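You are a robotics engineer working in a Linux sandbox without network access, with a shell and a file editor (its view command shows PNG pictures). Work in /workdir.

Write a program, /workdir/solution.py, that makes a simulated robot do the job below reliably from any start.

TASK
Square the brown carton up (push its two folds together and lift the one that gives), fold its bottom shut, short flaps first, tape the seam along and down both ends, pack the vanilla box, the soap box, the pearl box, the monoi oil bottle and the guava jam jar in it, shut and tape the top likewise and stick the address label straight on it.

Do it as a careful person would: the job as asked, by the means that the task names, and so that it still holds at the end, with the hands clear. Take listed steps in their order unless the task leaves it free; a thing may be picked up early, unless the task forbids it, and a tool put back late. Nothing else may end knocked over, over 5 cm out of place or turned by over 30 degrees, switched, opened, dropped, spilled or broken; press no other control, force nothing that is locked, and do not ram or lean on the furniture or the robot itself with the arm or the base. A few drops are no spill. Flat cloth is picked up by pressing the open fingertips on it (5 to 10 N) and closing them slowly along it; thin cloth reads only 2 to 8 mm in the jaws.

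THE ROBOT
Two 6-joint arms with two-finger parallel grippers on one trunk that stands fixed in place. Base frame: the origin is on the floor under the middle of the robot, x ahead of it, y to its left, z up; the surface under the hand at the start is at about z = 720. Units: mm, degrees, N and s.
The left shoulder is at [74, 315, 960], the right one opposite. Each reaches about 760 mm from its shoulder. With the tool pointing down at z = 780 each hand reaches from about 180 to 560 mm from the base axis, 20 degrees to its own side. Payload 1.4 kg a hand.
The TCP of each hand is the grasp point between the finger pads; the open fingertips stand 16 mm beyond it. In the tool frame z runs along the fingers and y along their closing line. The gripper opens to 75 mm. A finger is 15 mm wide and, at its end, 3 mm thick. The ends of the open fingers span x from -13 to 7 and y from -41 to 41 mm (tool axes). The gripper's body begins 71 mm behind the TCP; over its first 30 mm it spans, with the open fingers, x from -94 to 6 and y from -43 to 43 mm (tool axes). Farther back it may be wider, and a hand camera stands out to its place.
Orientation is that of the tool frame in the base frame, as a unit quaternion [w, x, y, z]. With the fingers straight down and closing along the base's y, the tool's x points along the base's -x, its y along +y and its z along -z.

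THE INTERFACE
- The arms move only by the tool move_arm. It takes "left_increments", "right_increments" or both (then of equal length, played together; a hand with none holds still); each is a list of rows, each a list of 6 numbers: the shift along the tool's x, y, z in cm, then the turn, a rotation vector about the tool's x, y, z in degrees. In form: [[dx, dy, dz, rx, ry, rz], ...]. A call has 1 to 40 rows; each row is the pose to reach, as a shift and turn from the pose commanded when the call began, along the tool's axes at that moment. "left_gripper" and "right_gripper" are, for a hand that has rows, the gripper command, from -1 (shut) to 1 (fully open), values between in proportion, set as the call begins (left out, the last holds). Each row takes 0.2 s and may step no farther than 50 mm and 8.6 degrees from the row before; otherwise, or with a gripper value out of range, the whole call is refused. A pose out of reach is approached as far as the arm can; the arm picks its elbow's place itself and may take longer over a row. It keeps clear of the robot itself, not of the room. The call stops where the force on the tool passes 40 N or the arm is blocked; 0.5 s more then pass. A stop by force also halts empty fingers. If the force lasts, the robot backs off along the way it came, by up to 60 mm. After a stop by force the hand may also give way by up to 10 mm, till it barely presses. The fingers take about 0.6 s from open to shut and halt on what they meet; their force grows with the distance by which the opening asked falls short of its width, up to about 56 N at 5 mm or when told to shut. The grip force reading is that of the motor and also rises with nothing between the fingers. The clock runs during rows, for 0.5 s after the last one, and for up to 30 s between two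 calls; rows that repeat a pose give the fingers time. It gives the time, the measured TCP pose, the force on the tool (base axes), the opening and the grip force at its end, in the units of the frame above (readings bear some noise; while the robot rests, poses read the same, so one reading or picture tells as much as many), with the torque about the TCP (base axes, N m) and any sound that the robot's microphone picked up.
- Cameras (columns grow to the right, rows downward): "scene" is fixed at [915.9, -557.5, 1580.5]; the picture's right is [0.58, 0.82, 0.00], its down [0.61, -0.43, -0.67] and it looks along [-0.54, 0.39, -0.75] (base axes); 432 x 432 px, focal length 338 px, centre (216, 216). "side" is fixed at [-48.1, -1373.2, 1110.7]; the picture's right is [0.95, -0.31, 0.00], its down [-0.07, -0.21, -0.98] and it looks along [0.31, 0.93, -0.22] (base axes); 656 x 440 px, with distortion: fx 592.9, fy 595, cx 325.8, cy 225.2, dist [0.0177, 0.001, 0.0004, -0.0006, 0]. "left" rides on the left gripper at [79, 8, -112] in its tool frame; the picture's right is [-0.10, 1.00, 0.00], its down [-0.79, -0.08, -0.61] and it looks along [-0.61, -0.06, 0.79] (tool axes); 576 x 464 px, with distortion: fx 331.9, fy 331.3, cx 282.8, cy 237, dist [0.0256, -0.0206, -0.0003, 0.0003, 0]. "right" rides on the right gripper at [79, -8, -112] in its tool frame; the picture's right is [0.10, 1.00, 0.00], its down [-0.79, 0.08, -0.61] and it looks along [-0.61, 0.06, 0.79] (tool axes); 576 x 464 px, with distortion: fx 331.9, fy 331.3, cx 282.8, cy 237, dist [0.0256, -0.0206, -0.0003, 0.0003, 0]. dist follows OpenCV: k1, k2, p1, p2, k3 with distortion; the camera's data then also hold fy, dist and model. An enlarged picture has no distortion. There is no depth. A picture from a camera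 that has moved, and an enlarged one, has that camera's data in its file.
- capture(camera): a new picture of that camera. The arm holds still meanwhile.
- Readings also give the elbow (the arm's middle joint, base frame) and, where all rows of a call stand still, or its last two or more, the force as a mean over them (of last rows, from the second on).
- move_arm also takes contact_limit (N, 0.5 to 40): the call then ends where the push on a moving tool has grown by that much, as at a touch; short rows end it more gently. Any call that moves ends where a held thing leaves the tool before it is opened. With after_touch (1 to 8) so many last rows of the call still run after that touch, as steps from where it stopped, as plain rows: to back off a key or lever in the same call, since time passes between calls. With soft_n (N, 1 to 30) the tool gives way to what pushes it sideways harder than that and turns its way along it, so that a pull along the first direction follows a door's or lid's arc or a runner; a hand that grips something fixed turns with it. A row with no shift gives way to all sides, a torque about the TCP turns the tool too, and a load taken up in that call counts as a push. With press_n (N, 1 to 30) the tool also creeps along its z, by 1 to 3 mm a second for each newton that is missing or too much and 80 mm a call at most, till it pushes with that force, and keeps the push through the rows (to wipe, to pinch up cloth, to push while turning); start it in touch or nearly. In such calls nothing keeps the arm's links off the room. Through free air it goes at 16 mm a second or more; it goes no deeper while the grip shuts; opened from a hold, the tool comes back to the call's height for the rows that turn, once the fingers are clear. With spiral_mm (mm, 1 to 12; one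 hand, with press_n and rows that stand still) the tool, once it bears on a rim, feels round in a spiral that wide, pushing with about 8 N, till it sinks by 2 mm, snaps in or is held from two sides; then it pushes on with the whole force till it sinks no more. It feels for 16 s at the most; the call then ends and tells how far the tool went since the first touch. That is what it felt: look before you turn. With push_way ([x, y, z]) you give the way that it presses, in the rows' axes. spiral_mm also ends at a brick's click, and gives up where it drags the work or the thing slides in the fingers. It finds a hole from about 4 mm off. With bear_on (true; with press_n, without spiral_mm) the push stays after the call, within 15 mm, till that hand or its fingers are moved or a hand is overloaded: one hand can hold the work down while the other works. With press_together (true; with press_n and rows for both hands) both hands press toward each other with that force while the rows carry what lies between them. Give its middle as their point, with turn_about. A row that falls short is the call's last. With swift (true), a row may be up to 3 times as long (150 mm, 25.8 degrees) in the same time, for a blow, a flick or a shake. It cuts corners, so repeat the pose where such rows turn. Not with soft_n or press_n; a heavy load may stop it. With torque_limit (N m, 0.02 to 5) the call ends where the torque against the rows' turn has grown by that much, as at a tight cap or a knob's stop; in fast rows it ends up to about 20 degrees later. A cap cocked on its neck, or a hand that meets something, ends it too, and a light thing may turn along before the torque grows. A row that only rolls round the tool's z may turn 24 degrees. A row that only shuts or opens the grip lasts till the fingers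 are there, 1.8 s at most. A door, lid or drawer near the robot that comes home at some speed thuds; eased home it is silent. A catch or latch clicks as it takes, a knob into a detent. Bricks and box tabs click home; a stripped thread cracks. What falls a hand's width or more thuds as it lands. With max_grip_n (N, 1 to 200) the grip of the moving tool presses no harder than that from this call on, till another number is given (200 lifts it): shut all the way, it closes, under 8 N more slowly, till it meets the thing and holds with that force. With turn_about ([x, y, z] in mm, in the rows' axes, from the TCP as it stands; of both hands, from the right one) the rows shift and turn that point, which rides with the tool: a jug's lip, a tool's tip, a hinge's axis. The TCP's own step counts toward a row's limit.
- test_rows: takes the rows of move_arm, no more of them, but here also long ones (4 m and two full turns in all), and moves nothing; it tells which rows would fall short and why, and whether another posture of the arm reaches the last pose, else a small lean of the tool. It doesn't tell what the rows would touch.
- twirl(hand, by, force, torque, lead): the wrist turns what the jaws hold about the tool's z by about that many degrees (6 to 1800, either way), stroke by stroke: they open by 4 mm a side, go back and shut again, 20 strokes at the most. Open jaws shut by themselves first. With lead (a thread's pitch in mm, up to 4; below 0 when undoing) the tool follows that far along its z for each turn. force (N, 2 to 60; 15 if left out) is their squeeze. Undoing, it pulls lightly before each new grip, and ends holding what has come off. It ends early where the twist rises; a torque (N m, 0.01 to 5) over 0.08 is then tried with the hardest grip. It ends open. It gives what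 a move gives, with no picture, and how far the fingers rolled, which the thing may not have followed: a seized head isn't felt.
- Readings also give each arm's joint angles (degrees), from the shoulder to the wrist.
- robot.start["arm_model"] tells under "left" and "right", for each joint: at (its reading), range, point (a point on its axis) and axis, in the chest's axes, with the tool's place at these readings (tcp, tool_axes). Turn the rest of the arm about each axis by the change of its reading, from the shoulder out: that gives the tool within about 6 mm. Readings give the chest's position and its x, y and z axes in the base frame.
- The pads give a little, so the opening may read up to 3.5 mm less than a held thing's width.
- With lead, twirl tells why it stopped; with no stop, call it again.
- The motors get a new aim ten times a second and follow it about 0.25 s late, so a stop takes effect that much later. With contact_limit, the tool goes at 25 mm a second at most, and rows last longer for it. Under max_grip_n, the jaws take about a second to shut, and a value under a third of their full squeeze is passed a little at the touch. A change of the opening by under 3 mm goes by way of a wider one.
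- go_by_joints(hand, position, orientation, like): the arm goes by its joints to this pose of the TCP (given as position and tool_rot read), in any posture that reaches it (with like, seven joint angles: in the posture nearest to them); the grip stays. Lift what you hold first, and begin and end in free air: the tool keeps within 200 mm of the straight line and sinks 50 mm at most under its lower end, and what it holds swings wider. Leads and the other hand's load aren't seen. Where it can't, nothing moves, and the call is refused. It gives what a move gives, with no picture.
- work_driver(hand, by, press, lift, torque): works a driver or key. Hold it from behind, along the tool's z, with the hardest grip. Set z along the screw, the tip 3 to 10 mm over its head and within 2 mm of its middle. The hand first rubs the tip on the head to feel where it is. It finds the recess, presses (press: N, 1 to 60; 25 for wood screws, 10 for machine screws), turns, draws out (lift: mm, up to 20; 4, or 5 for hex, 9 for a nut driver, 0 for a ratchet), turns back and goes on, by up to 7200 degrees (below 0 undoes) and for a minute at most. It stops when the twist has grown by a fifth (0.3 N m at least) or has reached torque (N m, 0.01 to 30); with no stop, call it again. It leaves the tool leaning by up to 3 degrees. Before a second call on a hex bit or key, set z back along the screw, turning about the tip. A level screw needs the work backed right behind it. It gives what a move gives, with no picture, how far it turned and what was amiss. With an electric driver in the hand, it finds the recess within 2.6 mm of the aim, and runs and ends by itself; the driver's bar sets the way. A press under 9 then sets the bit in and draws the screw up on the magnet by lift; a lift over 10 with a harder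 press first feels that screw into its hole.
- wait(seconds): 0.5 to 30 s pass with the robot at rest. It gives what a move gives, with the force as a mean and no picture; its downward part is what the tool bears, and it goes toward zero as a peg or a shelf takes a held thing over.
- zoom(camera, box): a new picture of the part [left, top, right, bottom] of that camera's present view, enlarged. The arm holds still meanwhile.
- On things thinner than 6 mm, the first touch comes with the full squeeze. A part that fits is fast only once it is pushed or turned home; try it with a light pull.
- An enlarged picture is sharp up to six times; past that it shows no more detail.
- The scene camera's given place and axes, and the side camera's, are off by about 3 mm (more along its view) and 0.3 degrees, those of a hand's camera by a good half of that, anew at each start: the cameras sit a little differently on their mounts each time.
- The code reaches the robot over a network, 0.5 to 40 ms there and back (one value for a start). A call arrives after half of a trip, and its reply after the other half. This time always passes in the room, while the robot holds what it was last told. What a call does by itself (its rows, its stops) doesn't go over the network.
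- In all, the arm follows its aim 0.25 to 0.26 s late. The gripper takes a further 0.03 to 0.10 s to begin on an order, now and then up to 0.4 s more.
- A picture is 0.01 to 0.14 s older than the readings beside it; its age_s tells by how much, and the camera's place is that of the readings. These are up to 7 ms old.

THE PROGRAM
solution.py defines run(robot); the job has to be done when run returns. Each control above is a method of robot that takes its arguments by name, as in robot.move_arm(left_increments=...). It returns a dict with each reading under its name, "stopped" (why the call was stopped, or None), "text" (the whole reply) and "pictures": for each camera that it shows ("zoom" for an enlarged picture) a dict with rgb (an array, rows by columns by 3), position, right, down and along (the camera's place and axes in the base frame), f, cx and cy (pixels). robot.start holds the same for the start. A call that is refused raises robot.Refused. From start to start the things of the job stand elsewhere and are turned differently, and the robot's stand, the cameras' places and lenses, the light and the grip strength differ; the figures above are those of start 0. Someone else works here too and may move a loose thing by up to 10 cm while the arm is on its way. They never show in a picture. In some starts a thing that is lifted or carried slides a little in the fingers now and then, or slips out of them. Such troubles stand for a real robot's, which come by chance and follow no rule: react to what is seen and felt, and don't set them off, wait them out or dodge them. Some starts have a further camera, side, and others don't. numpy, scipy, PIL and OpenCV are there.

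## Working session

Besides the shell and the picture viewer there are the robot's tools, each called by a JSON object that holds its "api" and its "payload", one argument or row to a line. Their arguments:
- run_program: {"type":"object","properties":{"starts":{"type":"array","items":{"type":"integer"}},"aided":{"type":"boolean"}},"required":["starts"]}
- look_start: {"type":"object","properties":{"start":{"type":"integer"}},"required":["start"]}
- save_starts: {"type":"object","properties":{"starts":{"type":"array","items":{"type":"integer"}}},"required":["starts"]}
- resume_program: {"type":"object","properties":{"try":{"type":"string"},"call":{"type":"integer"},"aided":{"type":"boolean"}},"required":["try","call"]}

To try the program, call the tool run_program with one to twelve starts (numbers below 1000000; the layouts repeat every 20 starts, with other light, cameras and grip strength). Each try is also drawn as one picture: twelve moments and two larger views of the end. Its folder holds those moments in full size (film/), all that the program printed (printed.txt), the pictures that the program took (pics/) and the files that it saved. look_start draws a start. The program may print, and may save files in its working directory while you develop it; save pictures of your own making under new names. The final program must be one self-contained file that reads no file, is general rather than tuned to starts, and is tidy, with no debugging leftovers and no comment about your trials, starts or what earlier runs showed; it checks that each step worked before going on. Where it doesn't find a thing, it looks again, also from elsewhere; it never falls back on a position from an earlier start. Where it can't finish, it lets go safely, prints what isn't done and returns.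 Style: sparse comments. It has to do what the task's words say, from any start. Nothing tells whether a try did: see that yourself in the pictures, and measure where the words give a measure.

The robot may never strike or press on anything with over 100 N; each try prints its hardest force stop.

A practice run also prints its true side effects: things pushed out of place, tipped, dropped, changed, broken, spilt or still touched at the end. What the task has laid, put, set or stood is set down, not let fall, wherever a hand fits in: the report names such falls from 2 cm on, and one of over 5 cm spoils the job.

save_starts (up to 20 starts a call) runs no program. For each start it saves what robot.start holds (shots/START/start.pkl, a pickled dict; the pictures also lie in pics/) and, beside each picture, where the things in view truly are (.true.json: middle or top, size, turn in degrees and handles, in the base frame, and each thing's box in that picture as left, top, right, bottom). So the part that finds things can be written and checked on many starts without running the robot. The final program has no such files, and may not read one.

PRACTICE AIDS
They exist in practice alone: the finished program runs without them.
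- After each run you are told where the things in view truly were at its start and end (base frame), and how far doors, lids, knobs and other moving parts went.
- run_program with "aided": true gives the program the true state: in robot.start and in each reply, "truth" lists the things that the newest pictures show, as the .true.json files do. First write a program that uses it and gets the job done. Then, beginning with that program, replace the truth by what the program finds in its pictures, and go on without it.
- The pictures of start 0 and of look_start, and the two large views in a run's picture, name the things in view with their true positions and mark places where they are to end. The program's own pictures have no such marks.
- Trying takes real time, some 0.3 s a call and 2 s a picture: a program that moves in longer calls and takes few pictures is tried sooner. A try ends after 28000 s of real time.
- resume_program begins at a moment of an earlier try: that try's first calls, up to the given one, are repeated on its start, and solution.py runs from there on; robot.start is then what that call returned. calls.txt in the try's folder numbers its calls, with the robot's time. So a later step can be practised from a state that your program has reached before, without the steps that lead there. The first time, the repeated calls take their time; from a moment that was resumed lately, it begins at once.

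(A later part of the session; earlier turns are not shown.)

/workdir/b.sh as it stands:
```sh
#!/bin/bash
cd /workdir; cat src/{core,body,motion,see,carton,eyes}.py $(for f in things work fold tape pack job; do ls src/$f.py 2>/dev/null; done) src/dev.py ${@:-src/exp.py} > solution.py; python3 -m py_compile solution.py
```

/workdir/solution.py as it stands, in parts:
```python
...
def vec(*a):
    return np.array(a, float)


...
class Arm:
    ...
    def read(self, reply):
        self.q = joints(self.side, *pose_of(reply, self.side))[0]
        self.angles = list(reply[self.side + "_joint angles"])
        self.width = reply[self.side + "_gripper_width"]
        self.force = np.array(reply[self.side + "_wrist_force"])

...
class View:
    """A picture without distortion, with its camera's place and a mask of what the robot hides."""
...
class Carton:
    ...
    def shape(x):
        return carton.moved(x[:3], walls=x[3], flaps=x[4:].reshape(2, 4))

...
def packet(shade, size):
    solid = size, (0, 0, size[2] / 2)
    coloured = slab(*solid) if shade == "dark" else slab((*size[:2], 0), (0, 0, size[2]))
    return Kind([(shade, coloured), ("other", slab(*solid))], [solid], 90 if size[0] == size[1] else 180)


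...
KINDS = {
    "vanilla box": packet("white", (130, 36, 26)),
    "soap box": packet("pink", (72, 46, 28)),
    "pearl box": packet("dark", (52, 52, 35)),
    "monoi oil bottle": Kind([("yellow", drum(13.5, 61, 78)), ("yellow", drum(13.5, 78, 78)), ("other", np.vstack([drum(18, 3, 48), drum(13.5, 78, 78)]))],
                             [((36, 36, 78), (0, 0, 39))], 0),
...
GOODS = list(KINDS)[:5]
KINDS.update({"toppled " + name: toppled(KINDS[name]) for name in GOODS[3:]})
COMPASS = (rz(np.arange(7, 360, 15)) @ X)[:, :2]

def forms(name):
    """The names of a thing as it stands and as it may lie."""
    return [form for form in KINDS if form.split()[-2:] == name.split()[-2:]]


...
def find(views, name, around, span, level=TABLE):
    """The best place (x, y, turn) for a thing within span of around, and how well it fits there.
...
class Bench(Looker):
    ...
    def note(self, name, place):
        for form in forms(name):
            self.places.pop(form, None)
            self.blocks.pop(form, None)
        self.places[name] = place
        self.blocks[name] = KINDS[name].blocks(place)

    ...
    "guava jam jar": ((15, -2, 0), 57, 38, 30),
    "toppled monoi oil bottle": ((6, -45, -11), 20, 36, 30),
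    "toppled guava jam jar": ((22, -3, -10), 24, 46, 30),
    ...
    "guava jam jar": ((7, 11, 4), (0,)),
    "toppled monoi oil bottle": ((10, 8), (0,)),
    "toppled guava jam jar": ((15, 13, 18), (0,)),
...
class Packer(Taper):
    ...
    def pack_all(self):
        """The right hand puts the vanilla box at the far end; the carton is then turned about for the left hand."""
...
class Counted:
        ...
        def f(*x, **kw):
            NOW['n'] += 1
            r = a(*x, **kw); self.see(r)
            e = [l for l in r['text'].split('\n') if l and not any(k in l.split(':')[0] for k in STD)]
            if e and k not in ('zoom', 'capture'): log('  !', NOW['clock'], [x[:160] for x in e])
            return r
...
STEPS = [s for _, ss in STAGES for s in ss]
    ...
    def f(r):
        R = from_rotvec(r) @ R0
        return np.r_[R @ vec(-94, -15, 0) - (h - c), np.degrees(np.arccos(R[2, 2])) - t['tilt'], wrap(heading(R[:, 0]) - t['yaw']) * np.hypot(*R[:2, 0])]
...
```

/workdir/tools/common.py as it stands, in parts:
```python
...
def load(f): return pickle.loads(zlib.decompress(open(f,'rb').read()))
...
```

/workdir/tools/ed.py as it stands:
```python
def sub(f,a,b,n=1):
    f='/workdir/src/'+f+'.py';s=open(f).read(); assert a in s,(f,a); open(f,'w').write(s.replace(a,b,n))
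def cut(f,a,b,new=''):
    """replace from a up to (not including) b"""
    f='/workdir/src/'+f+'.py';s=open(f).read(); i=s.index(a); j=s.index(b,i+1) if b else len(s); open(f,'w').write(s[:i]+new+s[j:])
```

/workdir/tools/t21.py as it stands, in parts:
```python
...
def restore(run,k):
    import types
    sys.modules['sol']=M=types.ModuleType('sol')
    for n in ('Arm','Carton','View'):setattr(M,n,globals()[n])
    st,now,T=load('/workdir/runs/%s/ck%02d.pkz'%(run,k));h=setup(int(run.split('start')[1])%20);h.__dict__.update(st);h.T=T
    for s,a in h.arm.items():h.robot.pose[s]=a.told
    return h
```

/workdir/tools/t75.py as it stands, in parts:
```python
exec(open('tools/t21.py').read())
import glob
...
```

View /workdir/view/a.png

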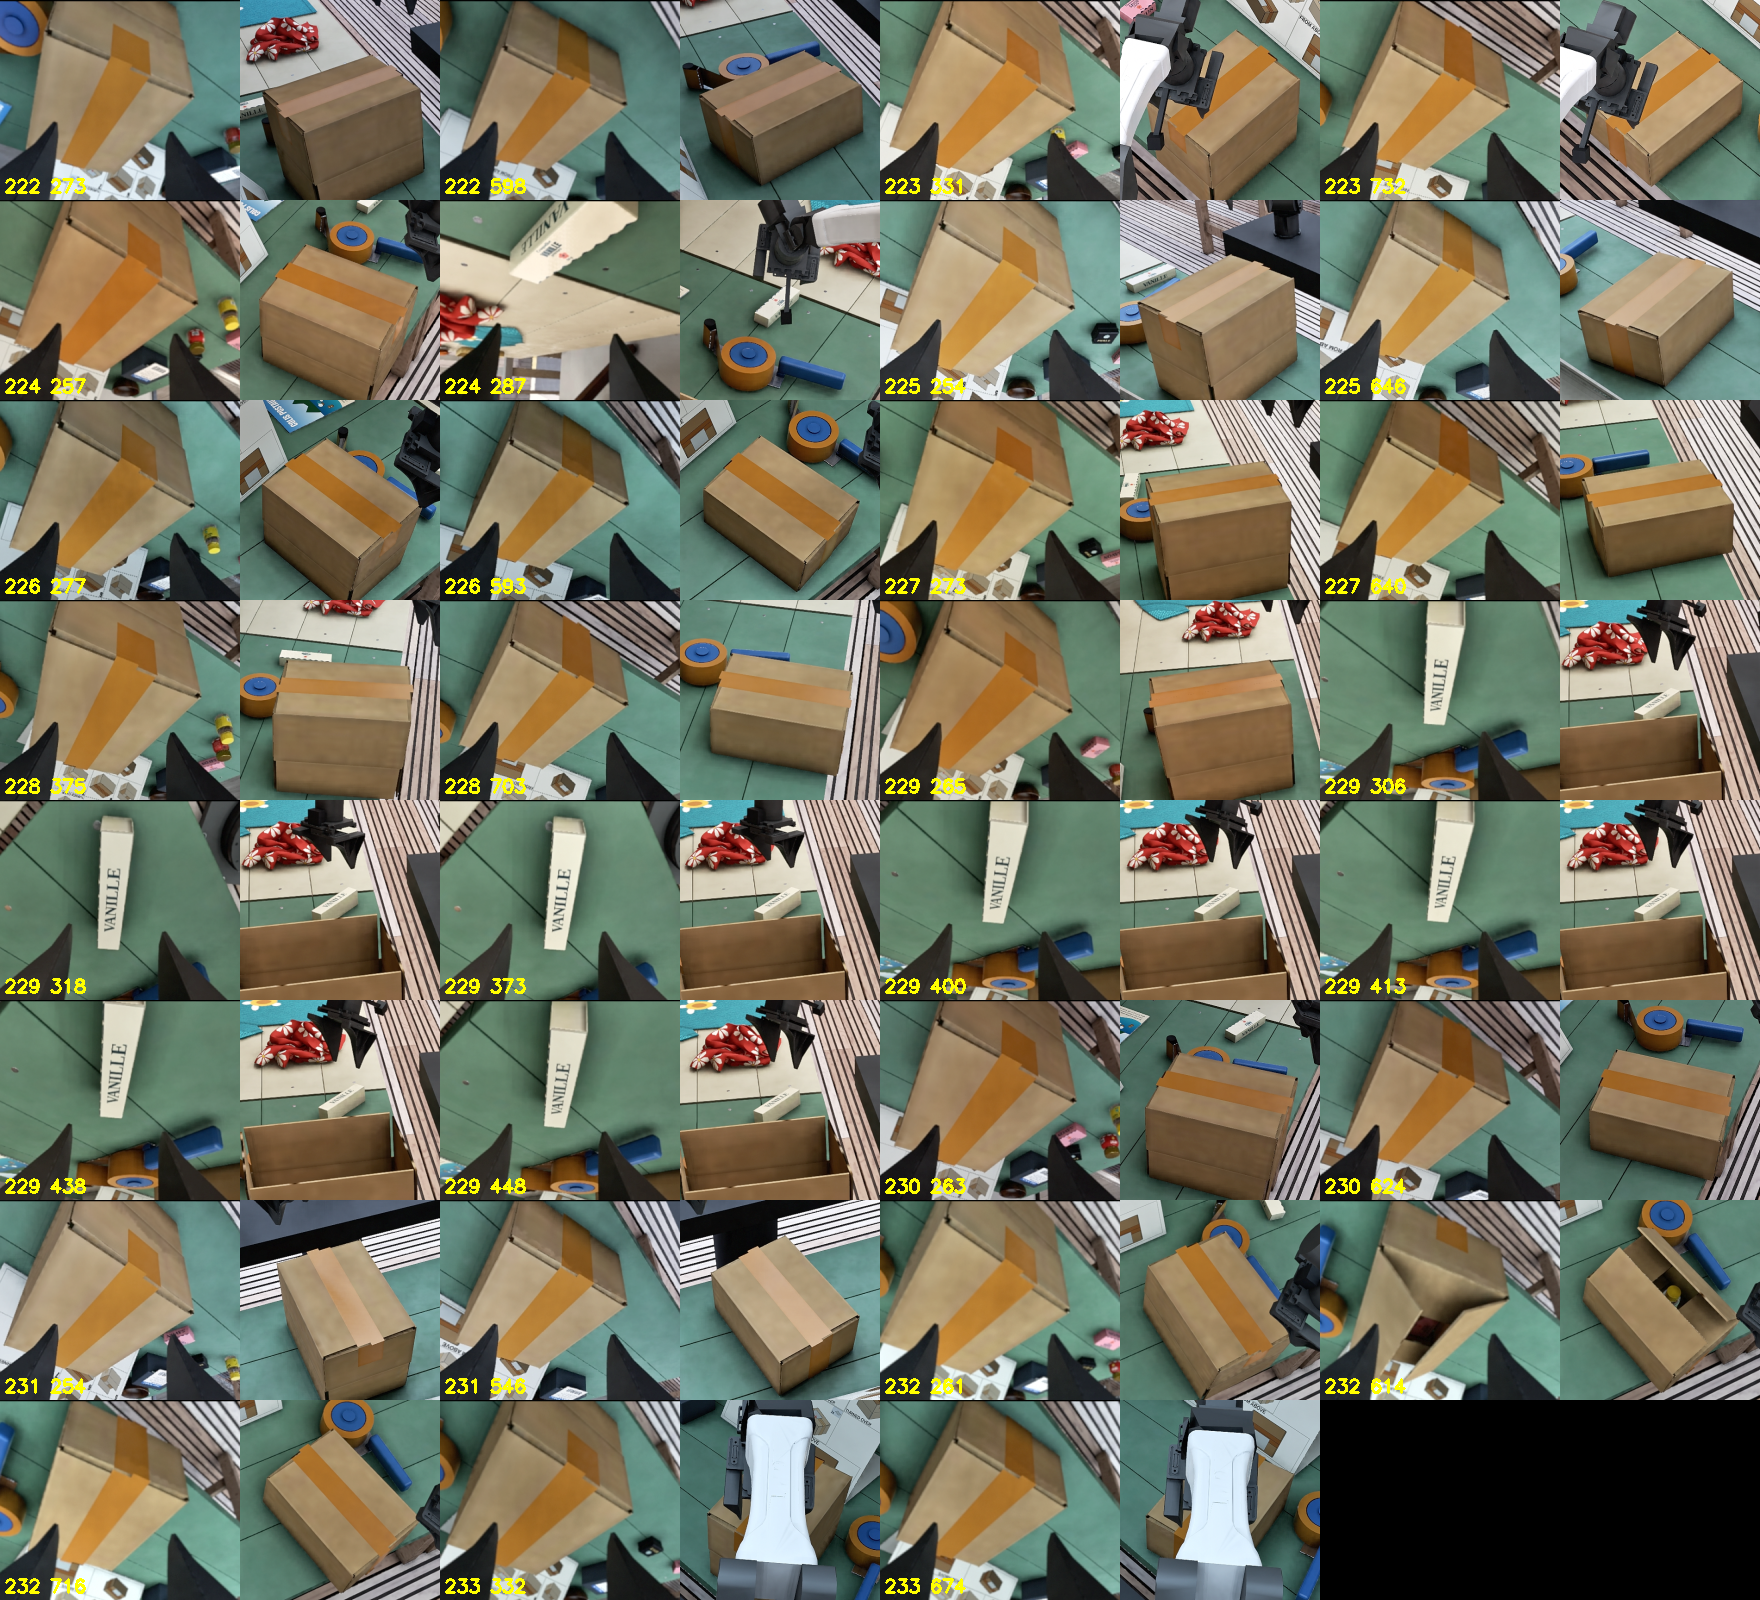

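```bash
cd /workdir && (timeout 100 python3 tools/t20.py "[4,9]" > /tmp/o0.txt 2>&1 &); timeout 100 python3 tools/t20.py "[5,14]" | cut -c1-150; sleep 4; cut -c1-150 /tmp/o0.txt; cat > tools/t78.py <<'EOF'
exec(open('/workdir/tools/common.py').read())
def pic(f):
    d=json.load(open(f[:-3]+'json'));d['rgb']=cv2.imread(f)[:,:,::-1];v=View(d,'scene' if 'zoom' in f else 'right')
    if getattr(v,'clear',None) is None: v.clear=np.ones(v.rgb.shape[:2],np.float32)
    return v
for n in (428,438,448):
    a,b=[pic(glob.glob('runs/084_start229/pics/%d_*.png'%k)[0]) for k in (n,n+1)]
    print(n,find([a],'vanilla box',vec(333,-471,46),(21,21,16)),find([a,b],'vanilla box',vec(333,-471,46),(150,150,180)))
EOF
python3 tools/t78.py; python3 tools/wrap.py solution.py && python3 -m py_compile solution.py && python3 tools/unused.py; diff old/final_1540.py solution.py
```

```text
# 5 edge 217 425,64,1 ?tape432,-395,18 0.44
   seal 432,-116,5 cpu1 drag430,-110,5:49
   pack_all 397,100,-30 cpu1 drag402,30,-105:57 drag397,100,-30:79 pack(46,-14):-4 restage soap262,530,19 pack(34,-6):-10 restage(30,0,0):-1 pick(311)
   to_short 392,0,-90 cpu0 drag392,0,-90:107
   seal 411,-50,15 cpu6 drag401,-25,-38:86 drag410,-50,15:81
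   t825 calls 420 cpu 11
# 14 edge 220 405,135,0 ?tape424,-267,10 0.36
   seal 412,-116,5 cpu1 drag410,-110,5:55
   pack_all 400,100,-30 cpu1 drag395,70,-110:21 drag400,100,-30:64 pack(34,-6):-3 restage soap265,530,78 pack(34,-6):-5 restage pear265,430,62
   to_short 395,0,-90 cpu0 drag395,0,-90:106
   seal 431,-80,10 cpu3 drag412,-40,-40:71 drag430,-80,10:77
   to_label 430,40,-15 cpu1 place(430,40,-15):3
   t831 calls 420 cpu 10
# 4 edge 325 505,-15,0 ?tape528,-416,10 0.38
   square 505,-126,0 cpu0 REACH raise_walls r 0
   seal 437,-116,5 cpu1 drag435,-110,5:45
   pack_all 465,60,-30 cpu1 pack(46,0):-81 BODY put r -5 restage vani370,-330,-6 drag450,10,-105:38 drag465,60,-30:68 pack(34,-6):3 pick(-88):3 slot(0
   to_short 420,0,-90 cpu0 drag420,0,-90:98
   seal 436,-80,10 cpu6 drag458,-40,-40:42 drag435,-80,10:44
   t806 calls 418 cpu 10
# 9 edge 214 396,164,23 ?tape434,-241,11 0.39
   seal 412,-86,5 cpu1 drag410,-80,5:41
   pack_all 394,100,-30 cpu1 drag389,70,-110:26 drag394,100,-30:66
   to_short 390,0,-90 cpu0 drag390,0,-90:106
   seal 431,-80,10 cpu3 drag380,-40,-40:90 step_toward(1,0,0):3 drag430,-80,10:77
   to_label 431,-80,10 cpu1 place(424,40,-15):-6
   t771 calls 380 cpu 9
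428 (array([ 331.9, -467.2,   45.4]), np.float64(0.3460836448403321)) (array([ 332.7, -466.3,   45.4]), np.float64(0.20685858987537922))
438 (array([ 329. , -465.9,   45.6]), np.float64(0.378434659513856)) (array([ 330.7, -464. ,   45.8]), np.float64(0.21497542996807392))
448 (array([ 330.4, -465.9,   45.2]), np.float64(0.34540168250735503)) (array([ 331.7, -464.4,   45.3]), np.float64(0.19256287099264782))
unused: []
2617 lines; >140: 17 >120: 106 173
1338c1338
<     def see_carton(self, *hands, loose=(1.5, 6, 4), others=(), just_seen=False):
---
>     def see_carton(self, *hands, loose=(1.5, 6, 4), others=(), times_seen=0):
1344c1344,1345
<         if carton is None and just_seen and support(views, guess, within=5) >= 0:
---
>         # An arm may hide a carton that has just been seen from elsewhere
>         if carton is None and (times_seen > 1 or times_seen and support(views, guess, within=5) >= 0):
1361c1362
<             if self.see_carton(*goals, just_seen=attempt > 0, **options) < 18:
---
>             if self.see_carton(*goals, times_seen=attempt, **options) < 18:
1400a1402,1406
>     def clasp(self, side, name, width, force):
>         """Shuts the fingers and tells whether they hold the thing; a box may have rolled onto its side."""
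>         widths = vec(width, KINDS[name].size[2] if name.endswith("box") else width)
>         return abs(self.grip(side, 0, force) - widths + 1.5).min() <= 5
> 
1415c1421
<         if abs(self.grip(side, 0, force) - width + 1.5) > 5:
---
>         if not self.clasp(side, name, width, force):
2452c2458
<         if abs(self.grip(side, 0, force) - width + 1.5) > 5:
---
>         if not self.clasp(side, name, width, force):
```

```bash
cd /workdir && cp solution.py old/final_1637.py && cp -r src src_bak_1637 && cat > /tmp/e6.py <<'EOF'
exec(open('tools/ed.py').read())
sub('things','''COMPASS =''','''KINDS["toppled vanilla box"] = packet("white", (130, 26, 36))
COMPASS =''')
sub('pack','''    "toppled monoi oil bottle": ((6,''','''    "toppled vanilla box": ((48, -45, -11), 21, 36, 20),
    "toppled monoi oil bottle": ((6,''')
sub('pack','''    "toppled monoi oil bottle": ((10,''','''    "toppled vanilla box": ((30, 38, 46), (0, 12)),
    "toppled monoi oil bottle": ((10,''')
sub('work','''vec(width, KINDS[name].size[2] if name.endswith("box") else width)''','''KINDS[name].size[1:] if name.endswith("box") else vec(width)''')
EOF
python3 /tmp/e6.py; ./b.sh; grep -n "^def vec" -A2 src/core.py; grep -n "toppled\|forms(" src/*.py | cut -c1-150; cat >> tools/t78.py <<'EOF'
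for n,g in ((295,(377,-466,27)),(428,(333,-471,46)),(448,(333,-471,46)),(452,(333,-471,46))):
    a=pic(glob.glob('runs/084_start229/pics/%d_*.png'%n)[0])
    print(n,[find([a],f,vec(*g),(150,150,180)) for f in forms('vanilla box')])
print(abs(34.5-vec(36)+1.5).min(), KINDS['pearl box'].size[1:], KINDS['soap box'].size[1:], GOODS)
EOF
python3 tools/t78.py | tail -5; cat > tools/t79.py <<'EOF'
exec(open('tools/t21.py').read())
h=restore('082_start129',STEPS.index('pack_all'));h.out=[]
h.note('toppled vanilla box',vec(333,-471,46));h.pack_all();print(h.out,list(h.places),list(h.blocks))
EOF
python3 tools/t79.py; python3 tools/wrap.py solution.py && python3 -m py_compile solution.py && python3 tools/unused.py
```

```text
26:def vec(*a):
27-    return np.array(a, float)
28-
src/pack.py:13:    "toppled vanilla box": ((48, -45, -11), 21, 36, 20),
src/pack.py:14:    "toppled monoi oil bottle": ((6, -45, -11), 20, 36, 30),
src/pack.py:15:    "toppled guava jam jar": ((22, -3, -10), 24, 46, 30),
src/pack.py:24:    "toppled vanilla box": ((30, 38, 46), (0, 12)),
src/pack.py:25:    "toppled monoi oil bottle": ((10, 8), (0,)),
src/pack.py:26:    "toppled guava jam jar": ((15, 13, 18), (0,)),
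src/pack.py:177:                name = next(form for form in forms(name) if form in self.places)
src/things.py:39:def toppled(kind):
src/things.py:62:KINDS.update({"toppled " + name: toppled(KINDS[name]) for name in GOODS[3:]})
src/things.py:63:KINDS["toppled vanilla box"] = packet("white", (130, 26, 36))
src/things.py:67:def forms(name):
src/work.py:31:        for form in forms(name):
src/work.py:93:                finds = {form: find(views, form, around, (*span, 180)) for form in (forms(name) if name in self.places else [name])}
295 [(array([ 369.5, -469.8,   25.9]), np.float64(0.6502050230466118)), (array([ 366.4, -469. ,   26.2]), np.float64(0.29773760618499256))]
428 [(array([ 331.9, -467.2,   45.4]), np.float64(0.3460836448403321)), (array([ 321.9, -471.4,   45.6]), np.float64(0.7006882094803165))]
448 [(array([ 330.4, -465.9,   45.2]), np.float64(0.34540168250735503)), (array([ 320.3, -471.3,   45.6]), np.float64(0.65461625025258))]
452 [(array([ 322.1, -472.9,   47.2]), np.float64(0.4535336780465954)), (array([ 320.1, -473.1,   46.8]), np.float64(0.6701733138275098))]
0.0 [52. 35.] [46. 28.] ['vanilla box', 'soap box', 'pearl box', 'monoi oil bottle', 'guava jam jar']
['drag386,51,-105:34', 'drag397,100,-30:82'] ['label', 'guava jam jar', 'monoi oil bottle', 'soap box', 'pearl box', 'tape gun', 'toppled vanilla box'] ['robot', 'carton', 'poster', 'label', 'tape gun']
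unused: []
2620 lines; >140: 17 >120: 106 173
```

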